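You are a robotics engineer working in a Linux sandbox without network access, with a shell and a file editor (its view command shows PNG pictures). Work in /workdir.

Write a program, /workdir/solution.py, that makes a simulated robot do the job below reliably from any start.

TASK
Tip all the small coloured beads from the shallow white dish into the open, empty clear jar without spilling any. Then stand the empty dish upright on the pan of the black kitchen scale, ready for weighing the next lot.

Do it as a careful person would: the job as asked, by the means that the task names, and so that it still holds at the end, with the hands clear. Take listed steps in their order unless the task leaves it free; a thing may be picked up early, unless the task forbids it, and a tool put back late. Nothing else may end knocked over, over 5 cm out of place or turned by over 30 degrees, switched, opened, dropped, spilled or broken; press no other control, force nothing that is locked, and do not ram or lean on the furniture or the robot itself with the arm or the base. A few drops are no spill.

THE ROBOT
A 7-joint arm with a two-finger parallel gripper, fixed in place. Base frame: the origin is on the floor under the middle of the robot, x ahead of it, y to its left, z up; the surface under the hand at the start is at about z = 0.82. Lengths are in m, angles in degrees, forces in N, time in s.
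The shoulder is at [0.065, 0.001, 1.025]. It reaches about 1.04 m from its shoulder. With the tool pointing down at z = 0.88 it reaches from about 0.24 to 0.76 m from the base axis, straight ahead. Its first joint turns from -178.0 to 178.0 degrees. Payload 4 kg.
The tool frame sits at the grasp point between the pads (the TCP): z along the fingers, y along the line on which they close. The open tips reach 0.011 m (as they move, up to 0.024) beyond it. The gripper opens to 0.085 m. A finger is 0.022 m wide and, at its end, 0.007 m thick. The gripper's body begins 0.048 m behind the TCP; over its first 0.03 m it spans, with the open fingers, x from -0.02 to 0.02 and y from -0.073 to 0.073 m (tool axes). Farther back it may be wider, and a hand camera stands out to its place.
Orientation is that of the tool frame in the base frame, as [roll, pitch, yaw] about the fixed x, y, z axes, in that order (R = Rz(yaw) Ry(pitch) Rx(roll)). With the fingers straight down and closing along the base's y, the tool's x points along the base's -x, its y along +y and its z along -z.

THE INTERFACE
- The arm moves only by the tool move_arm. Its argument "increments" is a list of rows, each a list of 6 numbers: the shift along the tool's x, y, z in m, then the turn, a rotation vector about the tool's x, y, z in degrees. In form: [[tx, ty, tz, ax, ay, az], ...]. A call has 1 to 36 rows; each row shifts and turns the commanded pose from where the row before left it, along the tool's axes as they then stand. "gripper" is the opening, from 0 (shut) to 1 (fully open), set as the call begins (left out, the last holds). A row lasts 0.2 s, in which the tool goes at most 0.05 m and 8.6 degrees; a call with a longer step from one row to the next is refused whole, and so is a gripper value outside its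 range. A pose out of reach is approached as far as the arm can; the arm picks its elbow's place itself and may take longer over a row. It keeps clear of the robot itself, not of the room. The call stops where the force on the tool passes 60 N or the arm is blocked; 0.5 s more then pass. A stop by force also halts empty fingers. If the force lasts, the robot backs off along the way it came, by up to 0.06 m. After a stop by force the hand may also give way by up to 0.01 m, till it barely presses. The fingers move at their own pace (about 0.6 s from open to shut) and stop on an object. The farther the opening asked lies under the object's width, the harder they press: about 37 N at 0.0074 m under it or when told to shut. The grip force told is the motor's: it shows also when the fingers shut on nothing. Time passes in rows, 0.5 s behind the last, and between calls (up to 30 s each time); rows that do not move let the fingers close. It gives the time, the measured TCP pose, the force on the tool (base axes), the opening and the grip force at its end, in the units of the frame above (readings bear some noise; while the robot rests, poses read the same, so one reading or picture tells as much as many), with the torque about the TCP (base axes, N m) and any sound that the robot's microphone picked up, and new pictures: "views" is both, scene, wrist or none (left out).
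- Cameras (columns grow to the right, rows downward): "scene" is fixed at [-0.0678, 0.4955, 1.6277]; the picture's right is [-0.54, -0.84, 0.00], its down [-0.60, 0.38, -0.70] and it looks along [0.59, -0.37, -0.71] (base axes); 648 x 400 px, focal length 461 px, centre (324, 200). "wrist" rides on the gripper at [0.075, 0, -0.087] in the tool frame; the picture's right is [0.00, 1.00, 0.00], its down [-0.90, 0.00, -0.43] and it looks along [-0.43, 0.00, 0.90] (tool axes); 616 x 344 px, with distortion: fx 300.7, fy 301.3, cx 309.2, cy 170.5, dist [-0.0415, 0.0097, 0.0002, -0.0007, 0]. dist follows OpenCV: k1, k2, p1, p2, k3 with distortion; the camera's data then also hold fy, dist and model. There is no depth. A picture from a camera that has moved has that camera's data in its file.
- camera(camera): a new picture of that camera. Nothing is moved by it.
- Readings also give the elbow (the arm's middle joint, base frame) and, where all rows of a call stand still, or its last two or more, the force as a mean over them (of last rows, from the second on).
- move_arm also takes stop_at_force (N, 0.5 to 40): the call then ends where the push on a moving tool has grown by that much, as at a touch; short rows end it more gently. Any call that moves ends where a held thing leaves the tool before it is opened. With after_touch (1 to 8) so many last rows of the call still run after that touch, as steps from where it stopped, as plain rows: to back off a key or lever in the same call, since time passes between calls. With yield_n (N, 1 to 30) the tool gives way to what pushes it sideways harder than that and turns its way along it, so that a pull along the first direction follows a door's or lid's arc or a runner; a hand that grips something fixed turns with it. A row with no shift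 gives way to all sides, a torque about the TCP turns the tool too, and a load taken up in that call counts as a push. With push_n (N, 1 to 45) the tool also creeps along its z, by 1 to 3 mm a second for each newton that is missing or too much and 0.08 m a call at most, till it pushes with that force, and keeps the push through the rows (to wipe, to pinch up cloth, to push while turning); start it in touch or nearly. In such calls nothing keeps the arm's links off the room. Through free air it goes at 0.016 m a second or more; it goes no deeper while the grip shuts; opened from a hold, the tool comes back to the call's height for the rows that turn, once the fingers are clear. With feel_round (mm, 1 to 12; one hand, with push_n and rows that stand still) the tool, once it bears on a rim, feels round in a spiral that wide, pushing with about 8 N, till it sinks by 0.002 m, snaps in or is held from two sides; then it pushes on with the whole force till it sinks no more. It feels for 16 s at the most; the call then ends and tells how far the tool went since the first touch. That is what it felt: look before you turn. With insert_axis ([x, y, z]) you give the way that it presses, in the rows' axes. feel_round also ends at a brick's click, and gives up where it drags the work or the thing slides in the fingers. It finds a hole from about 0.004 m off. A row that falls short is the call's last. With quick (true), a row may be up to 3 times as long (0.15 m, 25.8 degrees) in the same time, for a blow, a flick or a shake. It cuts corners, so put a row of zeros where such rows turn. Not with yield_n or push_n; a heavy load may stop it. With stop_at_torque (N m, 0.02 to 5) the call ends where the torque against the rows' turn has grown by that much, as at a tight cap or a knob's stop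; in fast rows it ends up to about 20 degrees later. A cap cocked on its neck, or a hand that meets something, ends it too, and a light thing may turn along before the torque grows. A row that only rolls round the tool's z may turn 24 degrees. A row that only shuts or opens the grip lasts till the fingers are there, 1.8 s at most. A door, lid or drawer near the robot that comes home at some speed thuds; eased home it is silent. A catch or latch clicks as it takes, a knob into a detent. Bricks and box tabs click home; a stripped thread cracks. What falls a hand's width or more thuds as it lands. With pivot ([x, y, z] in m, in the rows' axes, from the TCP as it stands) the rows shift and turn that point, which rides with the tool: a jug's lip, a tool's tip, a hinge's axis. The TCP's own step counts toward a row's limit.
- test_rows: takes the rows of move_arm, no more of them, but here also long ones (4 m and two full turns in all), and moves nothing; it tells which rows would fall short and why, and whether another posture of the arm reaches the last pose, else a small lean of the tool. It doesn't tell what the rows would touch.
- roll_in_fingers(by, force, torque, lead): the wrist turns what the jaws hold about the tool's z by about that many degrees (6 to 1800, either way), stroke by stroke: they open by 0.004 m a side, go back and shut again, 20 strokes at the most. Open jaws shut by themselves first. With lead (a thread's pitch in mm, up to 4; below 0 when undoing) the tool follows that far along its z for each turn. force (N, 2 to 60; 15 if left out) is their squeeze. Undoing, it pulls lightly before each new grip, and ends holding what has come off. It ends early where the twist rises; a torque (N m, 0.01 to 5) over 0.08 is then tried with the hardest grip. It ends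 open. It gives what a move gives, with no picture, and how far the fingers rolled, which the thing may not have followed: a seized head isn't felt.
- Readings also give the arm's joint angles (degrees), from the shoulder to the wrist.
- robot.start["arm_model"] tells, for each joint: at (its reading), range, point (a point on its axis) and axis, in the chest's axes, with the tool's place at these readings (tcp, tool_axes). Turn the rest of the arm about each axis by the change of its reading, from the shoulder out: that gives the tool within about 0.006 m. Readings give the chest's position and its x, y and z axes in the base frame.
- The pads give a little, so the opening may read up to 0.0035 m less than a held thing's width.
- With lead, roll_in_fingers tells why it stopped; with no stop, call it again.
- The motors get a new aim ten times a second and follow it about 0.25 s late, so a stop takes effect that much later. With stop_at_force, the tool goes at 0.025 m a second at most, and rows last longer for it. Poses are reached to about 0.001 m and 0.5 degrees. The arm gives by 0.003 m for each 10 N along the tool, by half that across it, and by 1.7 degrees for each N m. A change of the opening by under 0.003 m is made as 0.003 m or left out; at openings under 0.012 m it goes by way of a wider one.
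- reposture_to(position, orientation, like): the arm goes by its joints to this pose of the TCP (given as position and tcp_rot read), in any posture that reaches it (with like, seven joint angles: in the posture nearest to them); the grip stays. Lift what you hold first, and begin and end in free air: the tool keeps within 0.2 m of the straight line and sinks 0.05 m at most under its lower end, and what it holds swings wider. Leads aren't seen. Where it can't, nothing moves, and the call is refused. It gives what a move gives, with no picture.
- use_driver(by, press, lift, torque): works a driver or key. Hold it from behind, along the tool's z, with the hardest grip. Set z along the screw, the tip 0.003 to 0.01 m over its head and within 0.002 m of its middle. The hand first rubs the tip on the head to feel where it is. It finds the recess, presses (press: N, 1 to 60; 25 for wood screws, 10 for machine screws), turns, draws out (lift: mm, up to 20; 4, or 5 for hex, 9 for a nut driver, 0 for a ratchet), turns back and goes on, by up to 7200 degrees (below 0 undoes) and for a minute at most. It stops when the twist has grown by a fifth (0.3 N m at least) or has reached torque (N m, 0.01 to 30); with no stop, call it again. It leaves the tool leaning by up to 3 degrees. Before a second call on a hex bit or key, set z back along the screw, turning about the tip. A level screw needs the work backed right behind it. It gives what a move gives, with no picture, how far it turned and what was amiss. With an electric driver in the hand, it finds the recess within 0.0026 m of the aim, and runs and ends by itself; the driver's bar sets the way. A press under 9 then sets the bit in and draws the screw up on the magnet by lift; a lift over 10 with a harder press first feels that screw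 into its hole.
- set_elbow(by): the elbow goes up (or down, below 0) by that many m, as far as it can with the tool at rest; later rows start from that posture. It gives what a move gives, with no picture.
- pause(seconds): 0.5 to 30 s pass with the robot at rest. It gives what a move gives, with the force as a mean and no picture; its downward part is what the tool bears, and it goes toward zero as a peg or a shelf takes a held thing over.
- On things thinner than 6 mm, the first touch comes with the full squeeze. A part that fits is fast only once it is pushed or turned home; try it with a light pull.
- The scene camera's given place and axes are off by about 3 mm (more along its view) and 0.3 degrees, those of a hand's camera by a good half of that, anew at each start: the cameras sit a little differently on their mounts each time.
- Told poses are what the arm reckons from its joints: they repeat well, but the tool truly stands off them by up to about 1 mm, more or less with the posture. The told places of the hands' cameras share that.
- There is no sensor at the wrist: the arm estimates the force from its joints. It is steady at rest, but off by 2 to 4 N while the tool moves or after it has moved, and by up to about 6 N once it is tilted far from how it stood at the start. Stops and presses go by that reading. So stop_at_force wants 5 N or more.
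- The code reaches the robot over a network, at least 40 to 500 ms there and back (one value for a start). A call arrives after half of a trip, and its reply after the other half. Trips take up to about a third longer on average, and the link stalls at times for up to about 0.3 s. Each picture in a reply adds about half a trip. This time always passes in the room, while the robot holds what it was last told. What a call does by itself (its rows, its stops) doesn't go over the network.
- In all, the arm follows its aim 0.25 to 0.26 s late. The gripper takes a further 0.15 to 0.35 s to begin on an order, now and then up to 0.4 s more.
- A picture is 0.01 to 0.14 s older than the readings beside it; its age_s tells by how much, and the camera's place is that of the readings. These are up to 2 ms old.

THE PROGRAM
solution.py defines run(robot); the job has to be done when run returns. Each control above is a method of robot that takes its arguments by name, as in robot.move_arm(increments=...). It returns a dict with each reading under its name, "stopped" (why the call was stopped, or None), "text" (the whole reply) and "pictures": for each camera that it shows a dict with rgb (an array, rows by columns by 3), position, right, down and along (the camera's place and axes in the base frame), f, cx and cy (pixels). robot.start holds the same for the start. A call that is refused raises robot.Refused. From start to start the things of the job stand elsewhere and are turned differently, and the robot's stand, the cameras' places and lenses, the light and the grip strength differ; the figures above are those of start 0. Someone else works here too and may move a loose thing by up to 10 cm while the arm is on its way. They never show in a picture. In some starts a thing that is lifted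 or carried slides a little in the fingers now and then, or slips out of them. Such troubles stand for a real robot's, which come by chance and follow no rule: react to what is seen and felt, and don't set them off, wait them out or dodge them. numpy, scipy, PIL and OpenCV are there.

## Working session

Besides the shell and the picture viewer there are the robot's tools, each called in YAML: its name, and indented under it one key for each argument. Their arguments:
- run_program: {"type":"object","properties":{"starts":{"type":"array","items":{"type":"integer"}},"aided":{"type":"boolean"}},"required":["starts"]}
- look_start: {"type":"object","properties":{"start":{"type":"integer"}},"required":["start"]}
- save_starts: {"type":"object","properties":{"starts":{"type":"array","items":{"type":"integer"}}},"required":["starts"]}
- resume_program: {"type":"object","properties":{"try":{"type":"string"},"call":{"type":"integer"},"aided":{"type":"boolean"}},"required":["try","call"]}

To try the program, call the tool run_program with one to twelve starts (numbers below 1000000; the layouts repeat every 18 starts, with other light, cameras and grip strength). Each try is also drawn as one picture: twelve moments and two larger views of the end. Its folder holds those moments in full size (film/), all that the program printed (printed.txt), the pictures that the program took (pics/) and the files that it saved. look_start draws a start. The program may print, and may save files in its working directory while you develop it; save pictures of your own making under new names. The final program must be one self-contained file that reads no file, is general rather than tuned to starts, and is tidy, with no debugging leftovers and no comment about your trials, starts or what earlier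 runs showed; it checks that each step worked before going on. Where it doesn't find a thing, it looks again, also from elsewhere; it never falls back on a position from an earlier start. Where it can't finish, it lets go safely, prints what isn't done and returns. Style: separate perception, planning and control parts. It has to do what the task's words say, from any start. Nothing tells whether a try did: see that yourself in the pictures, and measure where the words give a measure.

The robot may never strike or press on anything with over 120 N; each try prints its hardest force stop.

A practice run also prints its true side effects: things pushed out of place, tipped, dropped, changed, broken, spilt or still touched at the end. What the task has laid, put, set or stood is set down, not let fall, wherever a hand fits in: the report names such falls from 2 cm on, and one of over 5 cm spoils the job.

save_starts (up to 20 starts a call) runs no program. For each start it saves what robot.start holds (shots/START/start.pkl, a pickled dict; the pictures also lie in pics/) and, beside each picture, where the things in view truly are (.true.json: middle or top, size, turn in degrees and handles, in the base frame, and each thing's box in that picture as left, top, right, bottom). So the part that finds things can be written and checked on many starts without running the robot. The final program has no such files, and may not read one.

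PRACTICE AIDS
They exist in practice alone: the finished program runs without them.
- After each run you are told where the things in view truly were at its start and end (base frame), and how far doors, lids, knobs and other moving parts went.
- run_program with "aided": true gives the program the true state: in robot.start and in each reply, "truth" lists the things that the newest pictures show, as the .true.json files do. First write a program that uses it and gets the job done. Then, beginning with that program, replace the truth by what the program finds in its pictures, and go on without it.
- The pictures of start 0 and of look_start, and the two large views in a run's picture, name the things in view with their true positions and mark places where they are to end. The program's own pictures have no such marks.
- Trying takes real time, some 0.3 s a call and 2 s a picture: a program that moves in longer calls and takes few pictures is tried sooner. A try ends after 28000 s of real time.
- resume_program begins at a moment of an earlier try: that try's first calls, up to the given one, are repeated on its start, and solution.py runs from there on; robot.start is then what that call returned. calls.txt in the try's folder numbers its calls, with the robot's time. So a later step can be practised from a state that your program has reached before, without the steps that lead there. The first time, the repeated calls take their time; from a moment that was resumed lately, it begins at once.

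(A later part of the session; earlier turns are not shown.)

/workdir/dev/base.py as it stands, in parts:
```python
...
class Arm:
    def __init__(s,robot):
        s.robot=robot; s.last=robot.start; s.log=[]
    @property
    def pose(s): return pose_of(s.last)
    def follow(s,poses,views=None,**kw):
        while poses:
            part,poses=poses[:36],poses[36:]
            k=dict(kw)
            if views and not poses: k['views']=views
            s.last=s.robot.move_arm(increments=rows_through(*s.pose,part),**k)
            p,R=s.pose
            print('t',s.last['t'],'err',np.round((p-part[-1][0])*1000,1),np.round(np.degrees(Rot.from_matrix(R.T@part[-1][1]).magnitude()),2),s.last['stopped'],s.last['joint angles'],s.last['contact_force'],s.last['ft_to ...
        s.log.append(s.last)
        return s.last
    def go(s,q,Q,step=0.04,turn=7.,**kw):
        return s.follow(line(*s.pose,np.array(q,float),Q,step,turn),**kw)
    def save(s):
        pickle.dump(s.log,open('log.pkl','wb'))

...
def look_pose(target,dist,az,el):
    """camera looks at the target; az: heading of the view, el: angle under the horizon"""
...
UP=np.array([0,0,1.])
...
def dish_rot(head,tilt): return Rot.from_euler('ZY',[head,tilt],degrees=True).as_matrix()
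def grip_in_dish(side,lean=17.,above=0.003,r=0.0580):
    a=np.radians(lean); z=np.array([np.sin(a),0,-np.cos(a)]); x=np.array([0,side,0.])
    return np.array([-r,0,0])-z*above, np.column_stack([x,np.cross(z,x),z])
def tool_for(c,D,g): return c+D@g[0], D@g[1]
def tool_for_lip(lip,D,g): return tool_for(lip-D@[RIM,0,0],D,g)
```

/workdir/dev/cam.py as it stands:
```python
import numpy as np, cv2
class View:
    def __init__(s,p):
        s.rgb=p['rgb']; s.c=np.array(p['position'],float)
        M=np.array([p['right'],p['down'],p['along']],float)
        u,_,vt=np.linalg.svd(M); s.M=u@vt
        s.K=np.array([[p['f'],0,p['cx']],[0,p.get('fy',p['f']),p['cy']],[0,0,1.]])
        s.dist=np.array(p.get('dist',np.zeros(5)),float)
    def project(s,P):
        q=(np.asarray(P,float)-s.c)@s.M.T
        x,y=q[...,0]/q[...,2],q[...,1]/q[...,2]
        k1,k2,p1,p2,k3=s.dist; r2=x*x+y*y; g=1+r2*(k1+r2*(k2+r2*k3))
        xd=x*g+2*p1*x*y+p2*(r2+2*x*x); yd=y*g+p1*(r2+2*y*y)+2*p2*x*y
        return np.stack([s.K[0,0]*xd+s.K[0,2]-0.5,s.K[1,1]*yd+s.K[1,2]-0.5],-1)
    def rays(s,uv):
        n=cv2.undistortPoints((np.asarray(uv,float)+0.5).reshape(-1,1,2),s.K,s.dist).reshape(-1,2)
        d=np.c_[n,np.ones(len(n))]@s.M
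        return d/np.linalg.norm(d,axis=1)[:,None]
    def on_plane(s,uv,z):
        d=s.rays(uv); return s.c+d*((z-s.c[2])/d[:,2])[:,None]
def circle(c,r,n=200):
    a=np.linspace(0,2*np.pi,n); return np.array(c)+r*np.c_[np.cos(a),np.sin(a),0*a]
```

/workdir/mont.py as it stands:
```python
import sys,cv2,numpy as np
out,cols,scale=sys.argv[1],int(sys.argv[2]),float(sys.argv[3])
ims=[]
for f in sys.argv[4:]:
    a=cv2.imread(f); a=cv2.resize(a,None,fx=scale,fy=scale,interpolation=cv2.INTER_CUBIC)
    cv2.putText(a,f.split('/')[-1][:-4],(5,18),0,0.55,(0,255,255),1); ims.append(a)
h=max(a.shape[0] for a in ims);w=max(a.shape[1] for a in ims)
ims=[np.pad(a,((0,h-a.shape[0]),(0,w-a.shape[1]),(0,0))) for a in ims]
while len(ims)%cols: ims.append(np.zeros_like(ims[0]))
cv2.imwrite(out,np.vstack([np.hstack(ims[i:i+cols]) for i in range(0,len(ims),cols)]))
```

View /workdir/m.png

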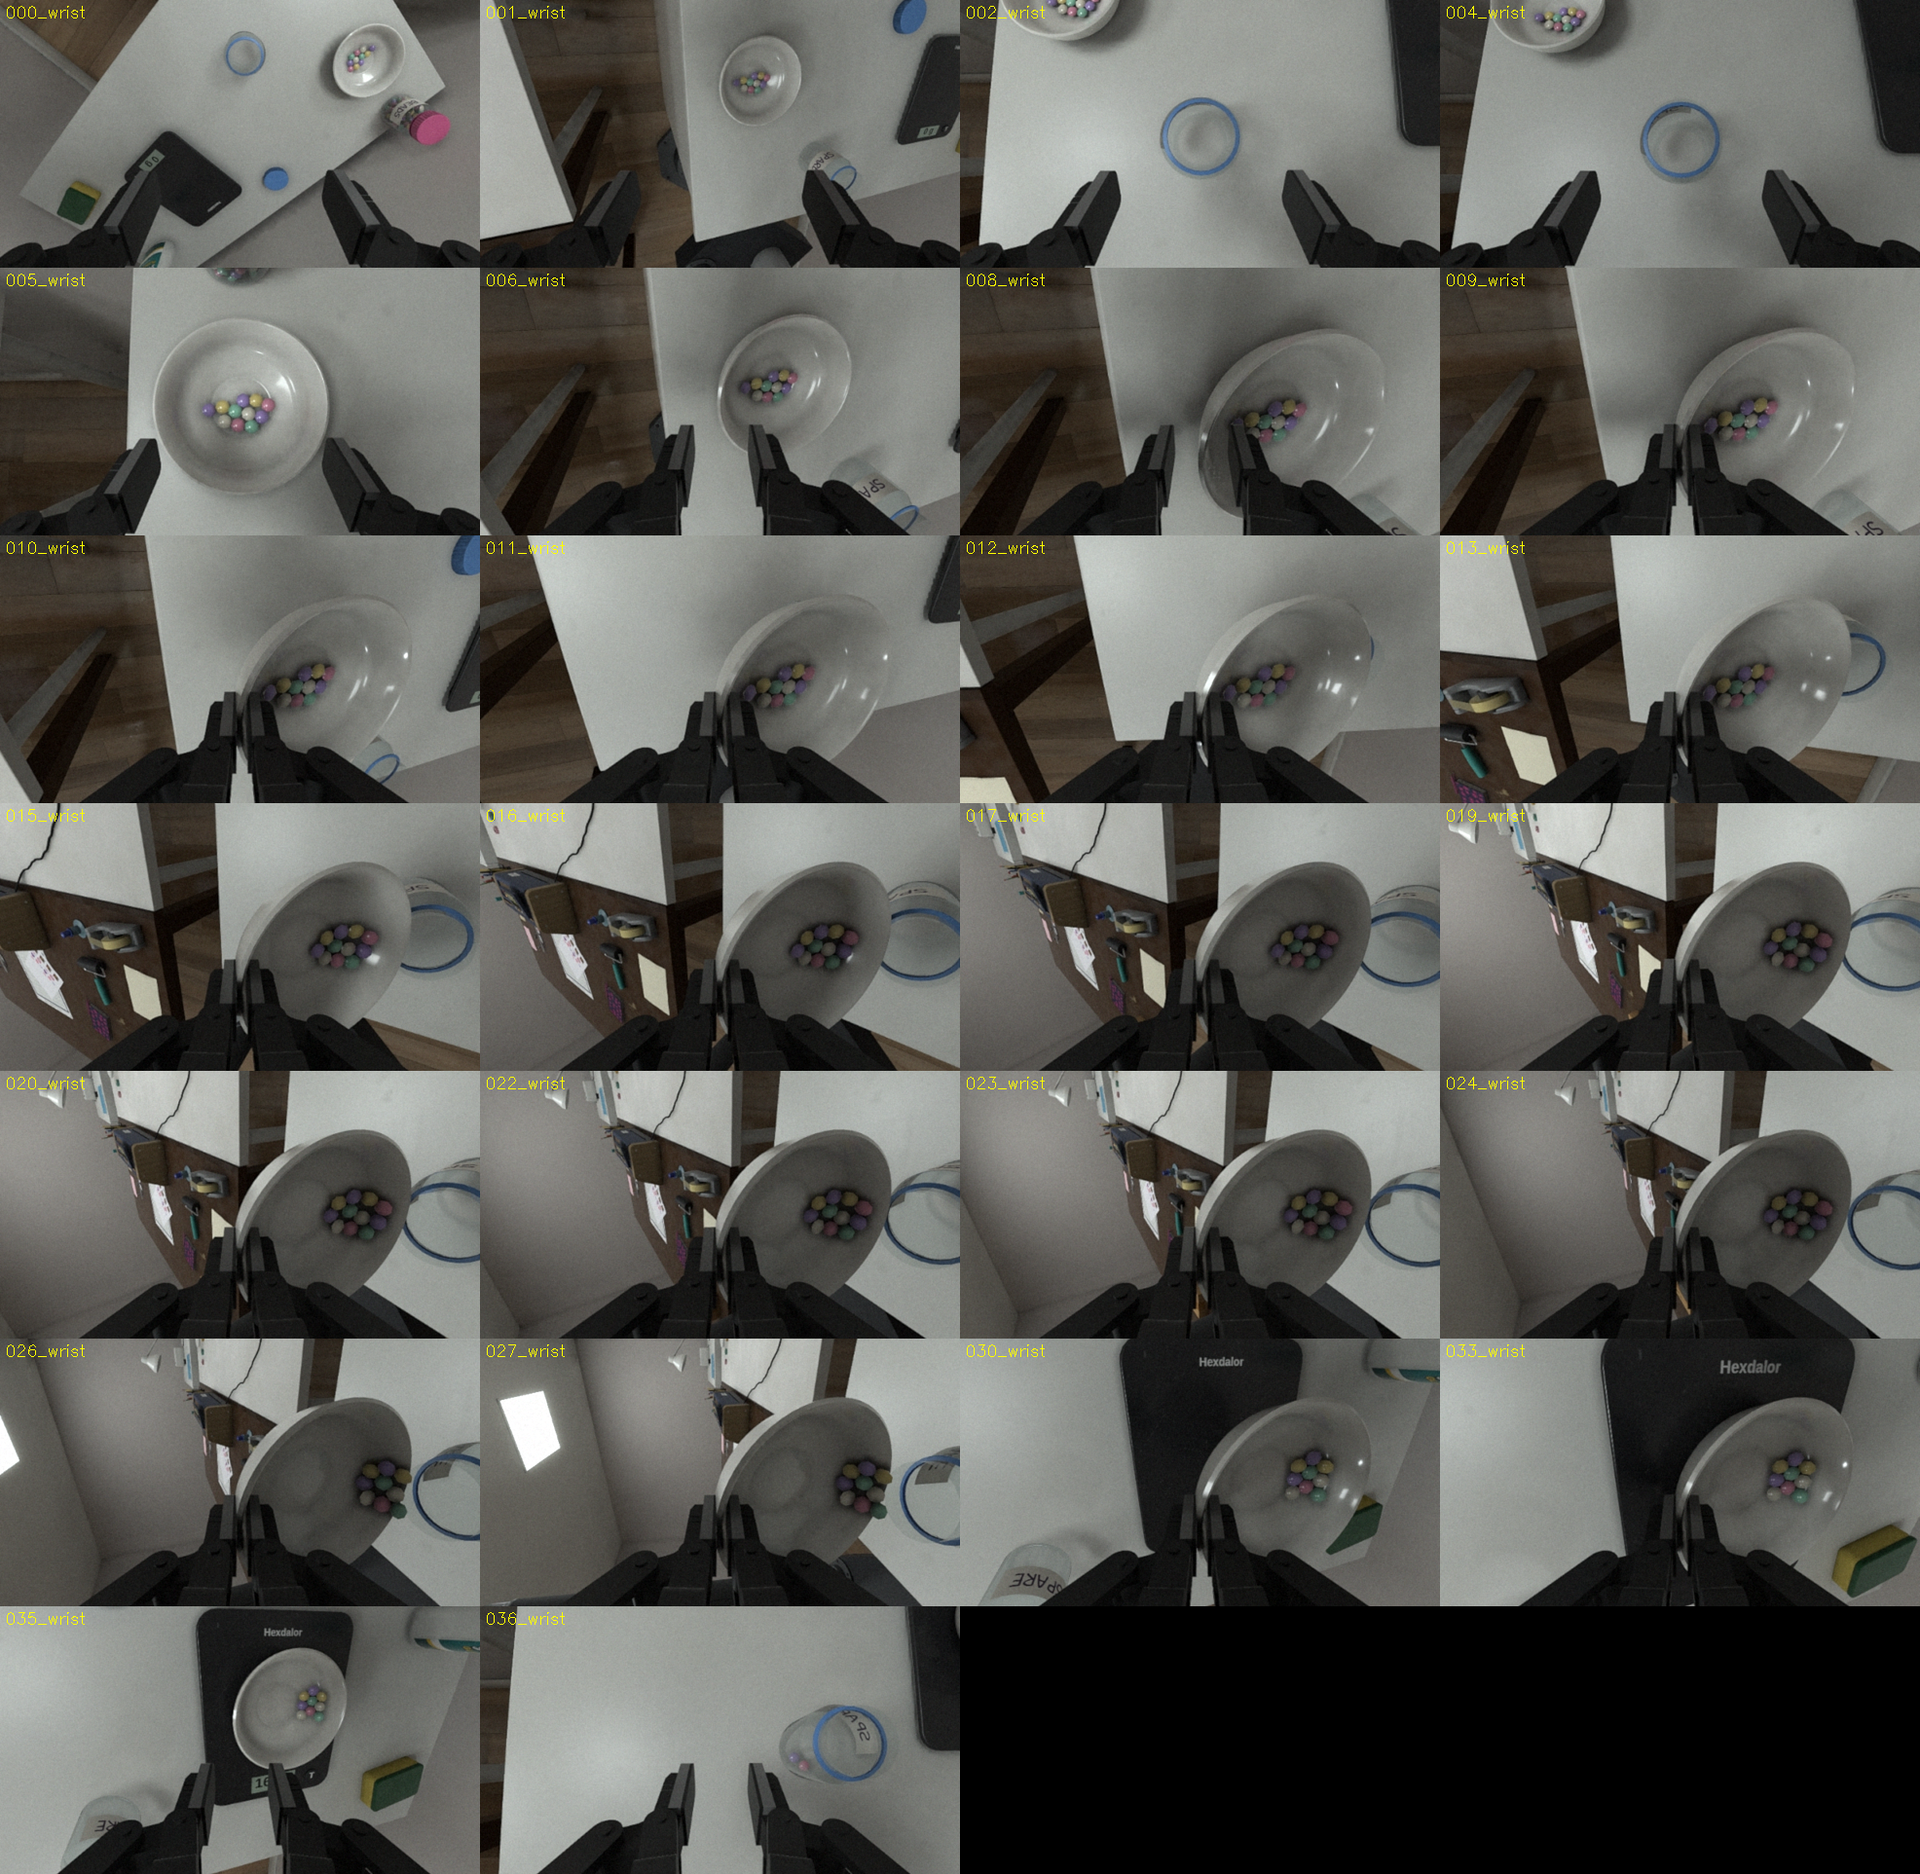

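View /workdir/runs/003_start1/film.png

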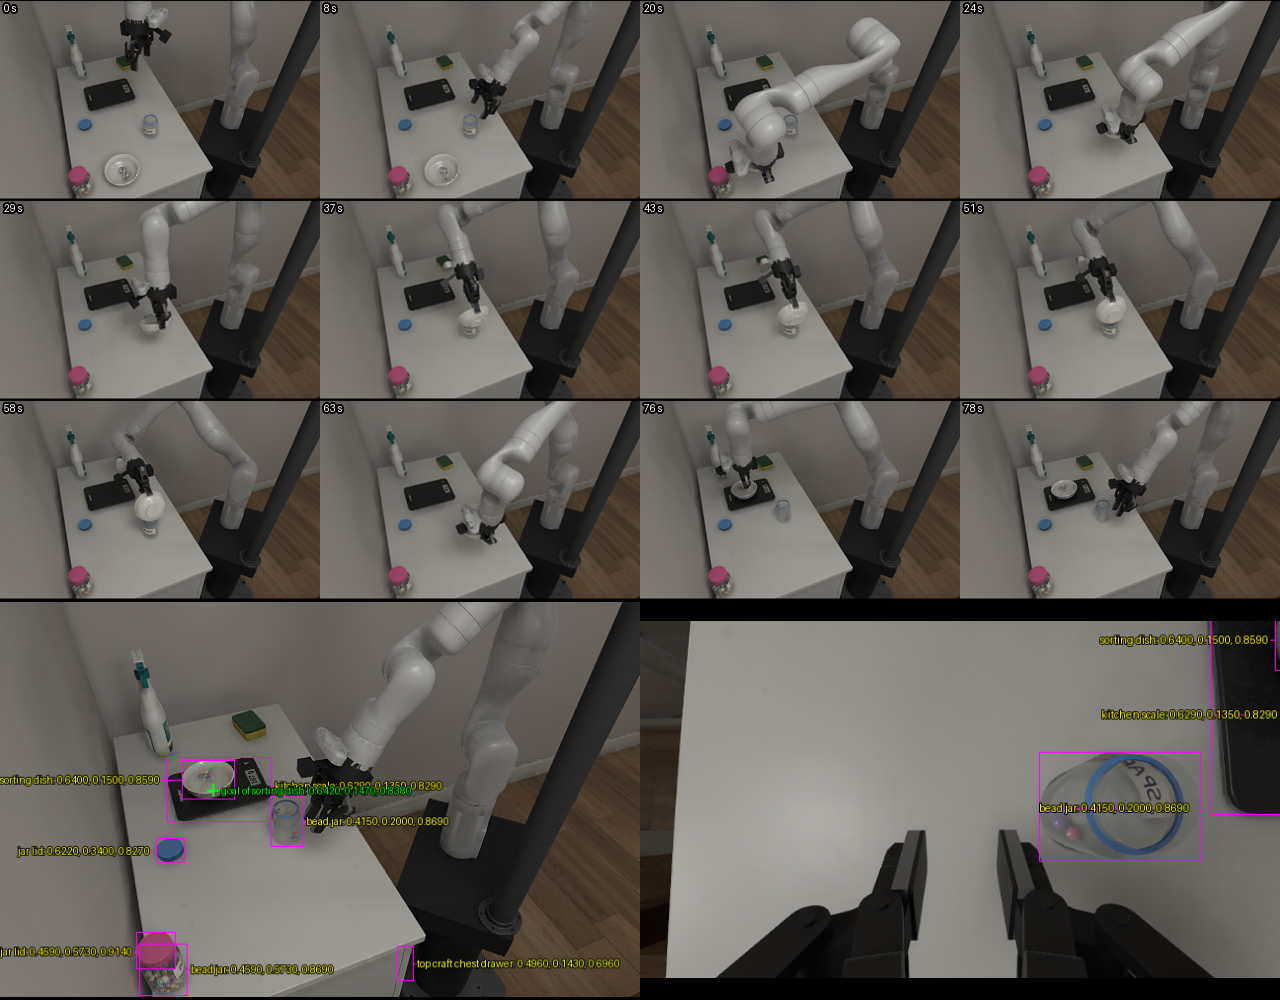

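```bash
cd /workdir; cat > dev/g1.py <<'E'
import sys;sys.path.insert(0,'dev')
from cam import *
import pickle
from scipy.optimize import least_squares
from scipy import ndimage as ni
def blue(rgb):
    f=rgb.astype(np.float32); return (f[...,2]-f[...,0])/(f.sum(2)/3+20)
def ridge(v,c,r,w=0.005):
    a=np.linspace(0,2*np.pi,72,endpoint=False); 
    P=np.array(c)+r*np.c_[np.cos(a),np.sin(a),0*a]
    uv=v.project(P); t=v.project(P+1e-4*np.c_[-np.sin(a),np.cos(a),0*a])-uv; t/=np.linalg.norm(t,axis=1)[:,None]; n=np.c_[t[:,1],-t[:,0]]
    s=np.arange(-9,9.1,0.5); q=uv[:,None]+s[None,:,None]*n[:,None]
    b=ni.map_coordinates(blue(v.rgb),[q[...,1],q[...,0]],order=1,cval=9)
    out=[]
    for i in range(72):
        if b[i].max()>5 or b[i].max()<0.3 or max(b[i,0],b[i,-1])>0.2: continue
        m=b[i]>b[i].max()/2
        out.append((uv[i]+n[i]*s[m].mean(),m.sum()*0.5))
    return np.array([o[0] for o in out]),np.array([o[1] for o in out])
for run,J,idx in [('002_start0',[0.555,0.284],[7,8,9,5]),('003_start1',[0.35,0.267],[1,2,11,12,13,14,16,18])]:
    L=pickle.load(open(f'runs/{run}/log.pkl','rb'))
    x=np.array([*J,0.904,0.026])
    for it in range(3):
        obs=[]
        for i in idx:
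            v=View(L[i]['pictures']['wrist']); uv,w=ridge(v,x[:3],x[3])
            if len(uv)>10: obs.append((v,uv,w))
        def res(x):
            return np.concatenate([np.linalg.norm(v.on_plane(uv,x[2])[:,:2]-x[:2],axis=1)-x[3] for v,uv,w in obs])*1000
        r=least_squares(res,x,loss='soft_l1',f_scale=0.3);x=r.x
    print(run,x,np.median(abs(r.fun)),[(len(w),np.round(np.percentile(w,[10,90])*np.linalg.norm(v.c-x[:3])/0.3,1)) for v,uv,w in obs])
L=pickle.load(open('runs/003_start1/log.pkl','rb'))
def crop(i,x,y,w,h,s,g=1.6):
    a=np.clip(L[i]['pictures']['wrist']['rgb'][y:y+h,x:x+w,::-1]*g,0,255).astype(np.uint8)
    return cv2.resize(a,None,fx=s,fy=s,interpolation=cv2.INTER_CUBIC)
cv2.imwrite('m.png',np.vstack([np.hstack([crop(1,230,100,160,150,4,1.3),crop(11,456,80,160,150,4,1.3),crop(13,456,90,160,150,4,1.3)]),np.hstack([crop(17,456,110,160,150,4,2.2),crop(19,456,110,160,150,4,2.2),crop(20,456,110,160,150,4,2.2)])]))
E
python3 dev/g1.py
```

```text
002_start0 [0.55464984 0.28405579 0.90204145 0.02549708] 0.20762033804027497 [(59, array([2.7, 4.1])), (40, array([2.3, 3.7])), (64, array([3.2, 4.1])), (35, array([4.3, 5.2]))]
003_start1 [0.34921181 0.26587946 0.90080444 0.02573815] 0.2683427582664232 [(72, array([3.1, 3.6])), (72, array([3.1, 3.4])), (46, array([3.6, 5.6])), (39, array([3.5, 5.5])), (38, array([3.5, 5.2])), (39, array([3.4, 5.1])), (41, array([3.3, 4.3])), (48, array([3.3, 4.3]))]
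```

View /workdir/m.png

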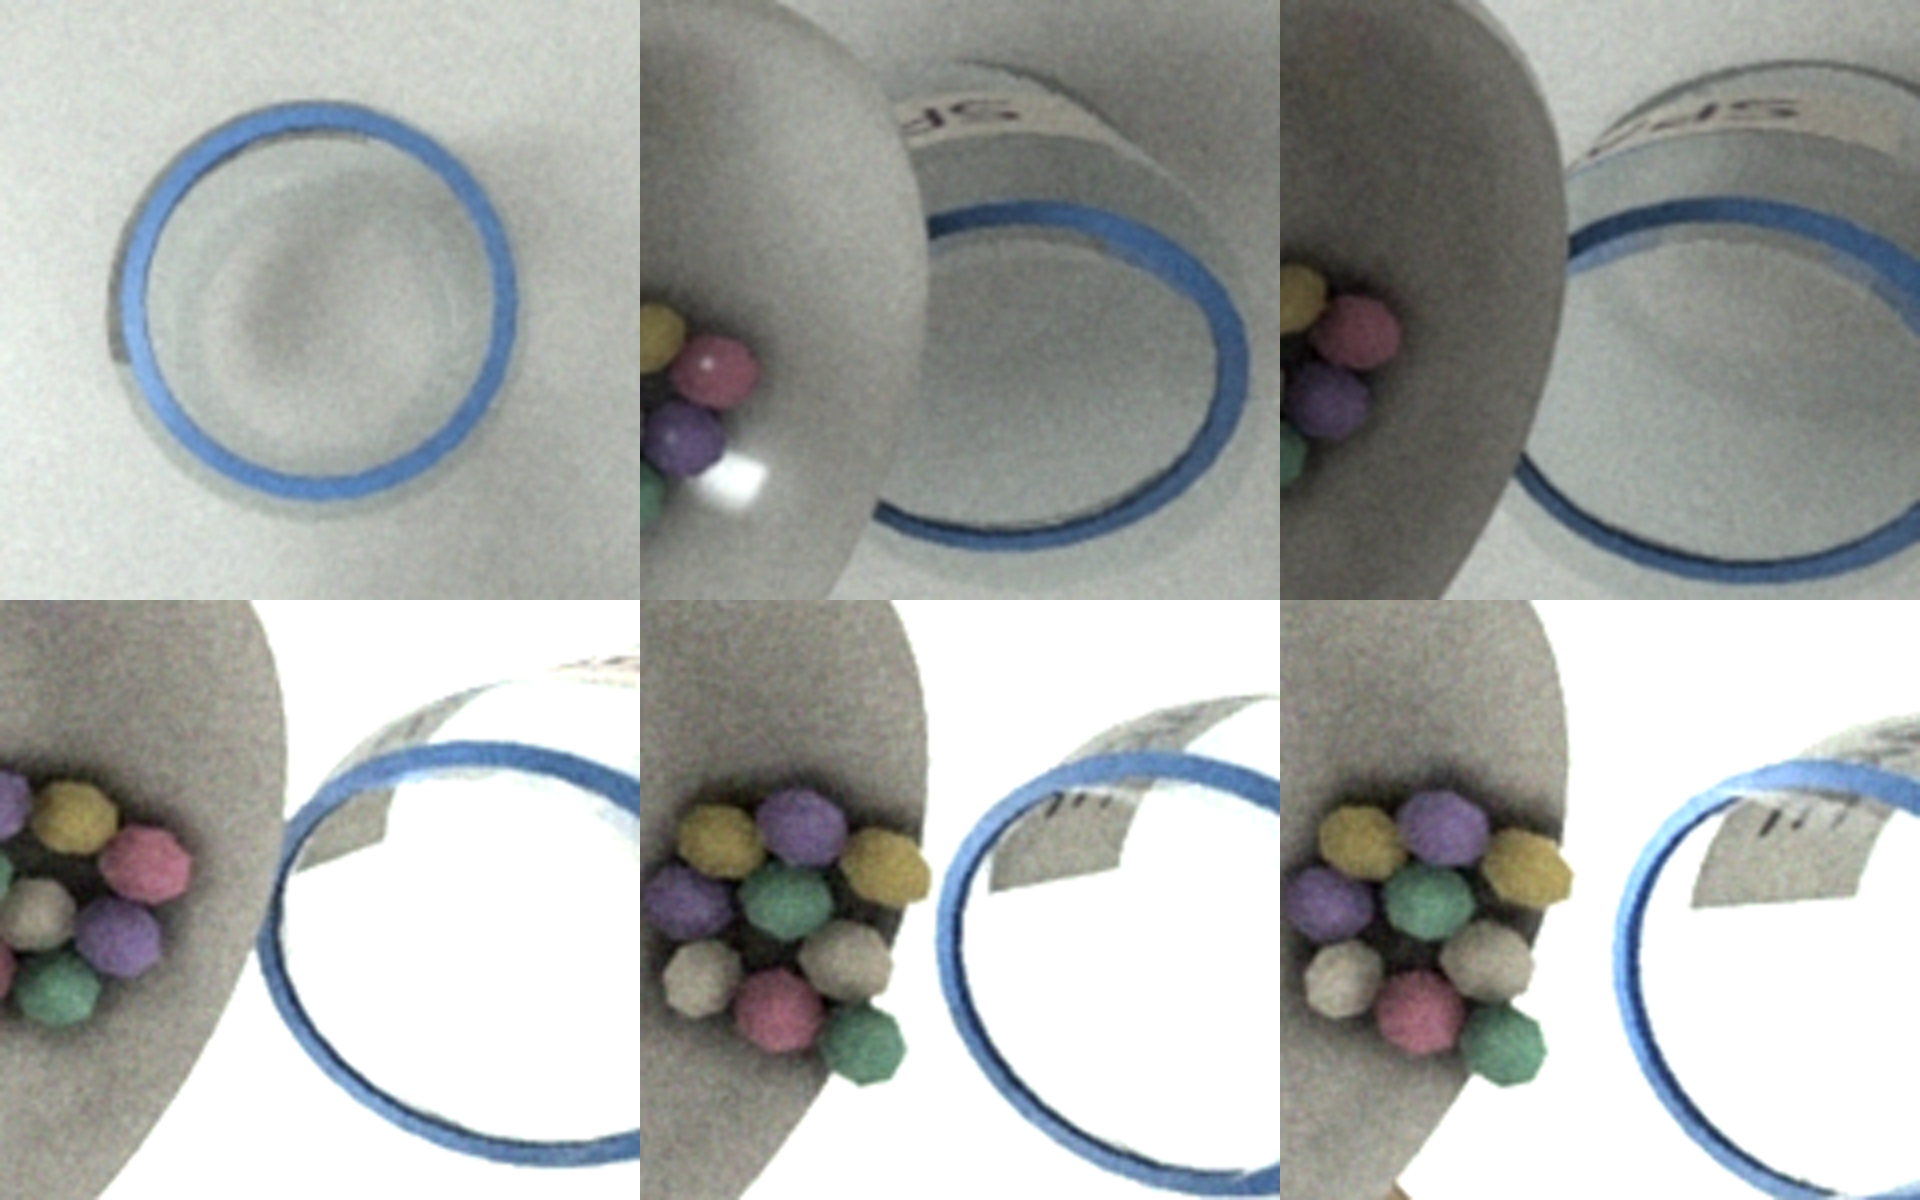

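```bash
cd /workdir; sed -i "s/print('t',s.last/if s.last['stopped'] or s.verbose: print('t',s.last/; s/s.log=\[\]/s.log=[]; s.verbose=False/" dev/base.py
cat > dev/e3.py <<'E'
def run(robot):
    a=Arm(robot)
    tr={}
    for x in robot.start['truth']: tr.setdefault(x['name'],x)
    D=np.array(tr['sorting dish']['centre'][:2]+[0.860]); J=np.array(tr['bead jar']['centre'][:2]+[0.918]); S=np.array(tr['kitchen scale pan']['top'])
    h=-75; u=dish_rot(h,0)[:,0]
    g=grip_in_dish(1,21.5,0.005,0.0575)
    p,R=tool_for(D,dish_rot(h if D[0]<0.33 else -30,0),g)
    a.go(p-0.15*R[:,2],R)
    a.go(p-0.06*R[:,2],R,gripper=0.35,views='wrist')
    a.go(p,R,step=0.01)
    a.follow([(p,R)]*4,gripper=0.0,views='wrist')
    a.go(p+0.13*UP,R,step=0.01,views='wrist')
    print([(x['centre'],x['tilt']) for x in a.last['truth'] if x['name']=='sorting dish'],D)
    def at(t):
        return tool_for_lip(J-0.006*u+np.interp(t,[0,30,60,75,110],[0.06,0.04,0.014,0.005,0.002])*UP,dish_rot(h,t),g)
    a.go(*at(0),step=0.015)
    t0=0
    for t in [45,70,80,88,94,100,105,110,115,120,126,135]:
        st=2.5 if t<=70 else 0.5
        a.follow([at(x) for x in np.linspace(t0,t,int(np.ceil((t-t0)/st))+1)[1:]],views='wrist')
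        print(t,[(x['centre'],x['tilt']) for x in a.last['truth'] if x['name']=='sorting dish'],a.last.get('sound'),a.last['joint angles'])
        t0=t
    a.follow([at(x) for x in np.arange(130,-1,-5)])
    p,R=tool_for(S+0.040*UP,dish_rot(h,0),g)
    a.go(p+0.10*UP,R,step=0.02)
    a.go(p+0.01*UP,R,step=0.02)
    a.go(p-0.005*UP,R,step=0.002,stop_at_force=6)
    a.follow([a.pose]*4,gripper=0.35)
    a.go(a.pose[0]-0.12*R[:,2],R,step=0.02,views='both')
    a.go(*look_pose(J,0.2,225,95),views='wrist')
    a.save()
E
cat dev/base.py dev/e3.py > solution.py
```

```text
(no output)
```

run_program:
  starts: [1]
  aided: true

```text
start 1: the program ran to its end; ended at 80 s after 25 calls; force stops 0; side effects: none; picture: runs/004_start1/film.png
truly, at the start (base frame, m): sorting dish middle [0.364, 0.475, 0.841], turned 39.0 degrees; bead jar middle [0.35, 0.267, 0.869], turned 179.0 degrees; kitchen scale pan top [0.642, 0.147, 0.838], turned -45.0 degrees; jar lid middle [0.459, 0.573, 0.914], turned -45.0 degrees; jar lid middle [0.622, 0.34, 0.827], turned -45.0 degrees; kitchen scale middle [0.629, 0.135, 0.829], turned -45.0 degrees; bead jar middle [0.459, 0.573, 0.869], turned -45.0 degrees
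truly, at the end (base frame, m): sorting dish middle [0.64, 0.147, 0.859], turned -7.0 degrees; bead jar middle [0.35, 0.267, 0.869], turned 179.0 degrees; kitchen scale pan top [0.642, 0.147, 0.838], turned -45.0 degrees; jar lid middle [0.622, 0.34, 0.827], turned -45.0 degrees; top craft chest drawer middle [0.496, 0.143, 0.696], slid to 0.0 (shut 0.0, open 0.373); kitchen scale middle [0.629, 0.135, 0.829], turned -45.0 degrees; jar lid middle [0.459, 0.573, 0.914], turned -45.0 degrees; bead jar middle [0.459, 0.573, 0.869], turned -45.0 degrees
truly, parts that move: top craft chest drawer slides from 0 (shut) to 373 (open) mm: 0 at the start, 0 to 0 on the way, 0 at the end; spray bottle trigger turns from 0 (shut) to 20 (open) degrees: -0 at the start, -0 to -0 on the way, -0 at the end; second craft chest drawer slides from 0 (shut) to 373 (open) mm: 0 at the start, 0 to 0 on the way, 0 at the end; kitchen scale tare button slides from 0 (shut) to 2 (open) mm: -0 at the start, -0 to -0 on the way, -0 at the end
[([0.362, 0.475, 0.969], 1)] [0.364 0.475 0.86 ]
45 [([0.334, 0.328, 0.972], 45)] None [53.1, 12.3, 19.6, 100.9, -30.3, 62.7, -6.1]
70 [([0.337, 0.31, 0.974], 70)] None [31.7, 13.5, 21.9, 114.4, -57.4, 71.7, 33.5]
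80 [([0.34, 0.302, 0.977], 80)] None [22.8, 18.9, 22.3, 117.1, -63.6, 81.4, 47.1]
88 [([0.342, 0.294, 0.98], 88)] None [17.3, 24.4, 23.6, 119.2, -66.9, 89.5, 57.4]
94 [([0.343, 0.289, 0.982], 94)] None [12.9, 29.0, 22.6, 119.4, -67.8, 95.0, 62.7]
100 [([0.345, 0.282, 0.982], 100)] None [8.2, 34.1, 21.1, 120.1, -68.4, 99.9, 69.4]
105 [([0.346, 0.277, 0.983], 105)] None [2.5, 38.6, 16.0, 119.3, -67.6, 102.3, 72.9]
110 [([0.347, 0.272, 0.983], 109)] None [-2.8, 42.4, 10.6, 119.1, -67.0, 102.6, 75.4]
115 [([0.349, 0.266, 0.983], 115)] None [-9.1, 47.3, 3.7, 118.1, -65.6, 102.4, 77.7]
120 [([0.35, 0.261, 0.982], 119)] None [-13.8, 52.1, -2.0, 116.5, -64.0, 102.2, 79.0]
126 [([0.352, 0.255, 0.98], 125)] None [-18.1, 58.5, -7.1, 115.0, -62.4, 102.4, 80.9]
135 [([0.355, 0.246, 0.977], 134)] None [-24.6, 68.6, -16.3, 111.7, -59.1, 100.8, 81.1]
t 72.5 err [ 0.1 -0.1  6.1] 0.24 stopped in row 8: the force on the tool changed by as much as was asked; the commanded pose now lies on the row's line, as far along as the tool got [29.7, 51.7, -1.4, 59.6, 22.6, 76.0, -22.6] [1.8, -1.5, 0.4] [0.37, 0.17, -0.05] 0.0056 30.4
```

```bash
cd /workdir; cat > crops.py <<'E'
import sys,cv2,numpy as np
cols,x,y,w,h,s,g=[float(v) for v in sys.argv[1].split(',')]; cols,x,y,w,h=map(int,(cols,x,y,w,h))
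ims=[]
for f in sys.argv[2:]:
    a=cv2.imread(f)[y:y+h,x:x+w]; a=(255*(a/255.)**g).astype(np.uint8); a=cv2.resize(a,None,fx=s,fy=s,interpolation=cv2.INTER_CUBIC)
    cv2.putText(a,f.split('/')[-3][-7:]+' '+f.split('/')[-1][:3],(5,14),0,0.45,(0,0,255),1); ims.append(a)
while len(ims)%cols: ims.append(np.zeros_like(ims[0]))
cv2.imwrite('m.png',np.vstack([np.hstack(ims[i:i+cols]) for i in range(0,len(ims),cols)]))
E
python3 crops.py 5,250,50,366,260,1,0.7 $(ls runs/004_start1/pics/*wrist.png | tail -15)
```

```text
(no output)
```

View /workdir/m.png

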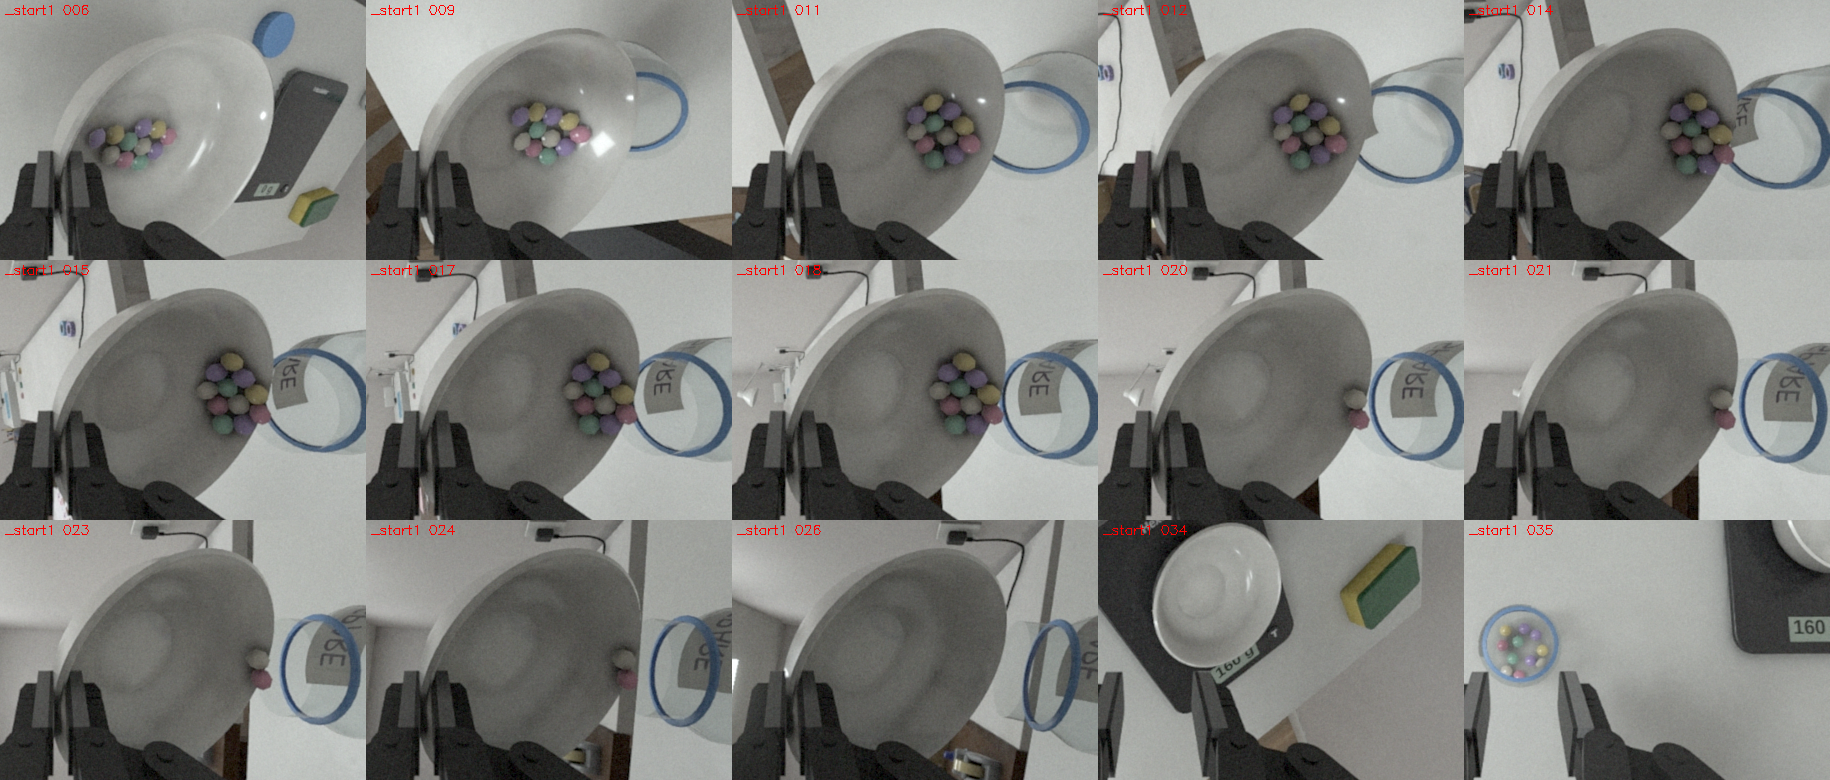

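```bash
cd /workdir; cat > dev/e4.py <<'E'
def slant(gam,kap,side,lean=21.5,depth=0.020,r=0.0568):
    g,k,a=np.radians([gam,kap,lean])
    out=np.array([np.cos(g),side*np.sin(g),0]); t=np.array([np.sin(g),-side*np.cos(g),0])
    w=-out*np.sin(a)-UP*np.cos(a)
    z=w*np.cos(k)+t*np.sin(k); x=t*np.cos(k)-w*np.sin(k)
    d0=depth-0.024*np.cos(k)-0.011*np.sin(k)
    return out*r+w*d0-t*0.007*kap/45, np.column_stack([x,np.cross(z,x),z]), w
def run(robot):
    a=Arm(robot)
    tr={}
    for x in robot.start['truth']: tr.setdefault(x['name'],x)
    D=np.array(tr['sorting dish']['centre'][:2]+[0.860]); J=np.array(tr['bead jar']['centre'][:2]+[0.918]); S=np.array(tr['kitchen scale pan']['top'])
    h=-55; u=dish_rot(h,0)[:,0]
    g=slant(135,40,1)
    p,R=look_pose([0.38,0.38,0.82],0.45,225,95)
    r=robot.reposture_to(position=list(p),orientation=list(Rot.from_matrix(R).as_euler('xyz',degrees=True)),like=[45,0,0,80,0,70,0]); print(r['text']); a.last=r
    a.go(p,R,views='both')
    Dg=dish_rot(-10,0); w=Dg@g[2]
    p,R=tool_for(D,Dg,g)
    a.go(p+0.15*UP,R)
    a.go(p-0.06*w,R,gripper=0.35,views='wrist')
    a.go(p,R,step=0.01)
    a.follow([(p,R)]*4,gripper=0.0,views='both');print(a.last['opening'],a.last['contact_force'])
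    a.go(p+0.13*UP,R,step=0.01,views='wrist')
    print([(x['centre'],x['tilt']) for x in a.last['truth'] if x['name']=='sorting dish'],D)
    def at(t):
        return tool_for_lip(J-0.007*u+np.interp(t,[0,30,60,75,110],[0.06,0.04,0.014,0.005,0.002])*UP,dish_rot(h,t),g)
    a.go(*at(0),step=0.015,turn=4)
    t0=0
    for t in [50,70,85,95,105,115,125,135,145]:
        st=2.5 if t<=70 else 0.5
        a.follow([at(x) for x in np.linspace(t0,t,int(np.ceil((t-t0)/st))+1)[1:]],views='both' if t in (50,145) else 'wrist')
        print(t,[(x['centre'],x['tilt']) for x in a.last['truth'] if x['name']=='sorting dish'],a.last['opening'],a.last['joint angles'])
        t0=t
    a.follow([at(x) for x in np.arange(140,-1,-5)])
    p,R=tool_for(S+0.040*UP,dish_rot(-30,0),g); w=dish_rot(-30,0)@g[2]
    a.go(p+0.10*UP,R,step=0.02,views='wrist')
    a.go(p+0.01*UP,R,step=0.02)
    a.go(p-0.005*UP,R,step=0.002,stop_at_force=6)
    a.follow([a.pose]*4,gripper=0.35)
    a.go(a.pose[0]-0.12*w,R,step=0.02,views='both')
    a.go(*look_pose(J,0.2,225,95),views='wrist')
    a.save()
E
cat dev/base.py dev/e4.py > solution.py
```

```text
(no output)
```

run_program:
  starts: [1]
  aided: true

```text
start 1: the program ran to its end; ended at 91 s after 24 calls; force stops 0; side effects: none; picture: runs/005_start1/film.png
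truly, at the start (base frame, m): sorting dish middle [0.364, 0.475, 0.841], turned 39.0 degrees; bead jar middle [0.35, 0.267, 0.869], turned 179.0 degrees; kitchen scale pan top [0.642, 0.147, 0.838], turned -45.0 degrees; jar lid middle [0.459, 0.573, 0.914], turned -45.0 degrees; jar lid middle [0.622, 0.34, 0.827], turned -45.0 degrees; kitchen scale middle [0.629, 0.135, 0.829], turned -45.0 degrees; bead jar middle [0.459, 0.573, 0.869], turned -45.0 degrees
truly, at the end (base frame, m): sorting dish middle [0.645, 0.147, 0.859], turned 22.0 degrees; bead jar middle [0.35, 0.267, 0.869], turned 179.0 degrees; kitchen scale pan top [0.642, 0.147, 0.838], turned -45.0 degrees; jar lid middle [0.622, 0.34, 0.827], turned -45.0 degrees; top craft chest drawer middle [0.496, 0.143, 0.696], slid to 0.0 (shut 0.0, open 0.373); kitchen scale middle [0.629, 0.135, 0.829], turned -45.0 degrees; jar lid middle [0.459, 0.573, 0.914], turned -45.0 degrees; bead jar middle [0.459, 0.573, 0.869], turned -45.0 degrees
truly, parts that move: top craft chest drawer slides from 0 (shut) to 373 (open) mm: 0 at the start, 0 to 0 on the way, 0 at the end; spray bottle trigger turns from 0 (shut) to 20 (open) degrees: -0 at the start, -0 to -0 on the way, -0 at the end; second craft chest drawer slides from 0 (shut) to 373 (open) mm: 0 at the start, 0 to 0 on the way, 0 at the end
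t: 8.3
position: [0.3384, 0.3374, 1.1556]
tcp_rot: [179.9, -30.3, 45.3]
contact_force: [3.2, -1.5, -1.1]
ft_torque: [0.41, 0.02, 0.34]
opening: 0.0852
gripper_force: 0.1
joint angles: [35.0, -4.0, -16.6, 97.8, 2.8, 55.9, -7.6]
elbow: [0.0371, -0.023, 1.4439]
chest position: [-0.0001, -0.0002, 1.0247]
chest axes: [[1.0, 0.0, 0.0], [0.0, 1.0, 0.0], [0.0, 0.0, 1.0]]
0.0064 [1.7, -2.4, 1.5]
[([0.365, 0.477, 0.973], 1)] [0.364 0.475 0.86 ]
50 [([0.319, 0.315, 0.974], 49)] 0.0064 [43.0, 9.4, -6.4, 103.0, -2.7, 51.3, -56.9]
70 [([0.327, 0.303, 0.974], 70)] 0.0064 [22.4, 10.6, -5.1, 107.6, -34.9, 54.9, -19.9]
85 [([0.334, 0.292, 0.979], 84)] 0.0064 [10.5, 16.3, -3.7, 108.5, -48.8, 65.2, -2.5]
95 [([0.34, 0.283, 0.98], 94)] 0.0064 [3.1, 22.7, -3.6, 108.5, -55.0, 73.1, 7.2]
105 [([0.347, 0.276, 0.981], 104)] 0.0064 [-2.2, 29.8, -4.1, 107.4, -58.2, 79.9, 12.8]
115 [([0.352, 0.267, 0.98], 114)] 0.0064 [-6.9, 38.2, -5.3, 105.6, -60.2, 86.7, 17.4]
125 [([0.358, 0.258, 0.976], 124)] 0.0064 [-10.4, 47.0, -6.7, 103.6, -61.5, 92.3, 20.2]
135 [([0.364, 0.25, 0.972], 133)] 0.0064 [-13.0, 55.6, -8.5, 101.0, -62.2, 97.2, 22.5]
145 [([0.368, 0.244, 0.966], 144)] 0.0064 [-14.6, 64.9, -10.5, 97.8, -62.8, 102.3, 23.2]
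t 83.3 err [ 1.  -0.1  4.1] 0.19 stopped in row 8: the force on the tool changed by as much as was asked; the commanded pose now lies on the row's line, as far along as the tool got [45.2, 36.4, 16.2, 111.4, 93.4, 19.5, -99.7] [1.7, 0.2, 3.9] [0.46, 0.36, -0.09] 0.0064 31.8
```

```bash
cd /workdir; python3 mont.py m.png 4 0.75 $(ls runs/005_start1/pics/*wrist.png | tail -16) $(ls runs/005_start1/pics/*scene.png | tail -5|head -4)
```

```text
(no output)
```

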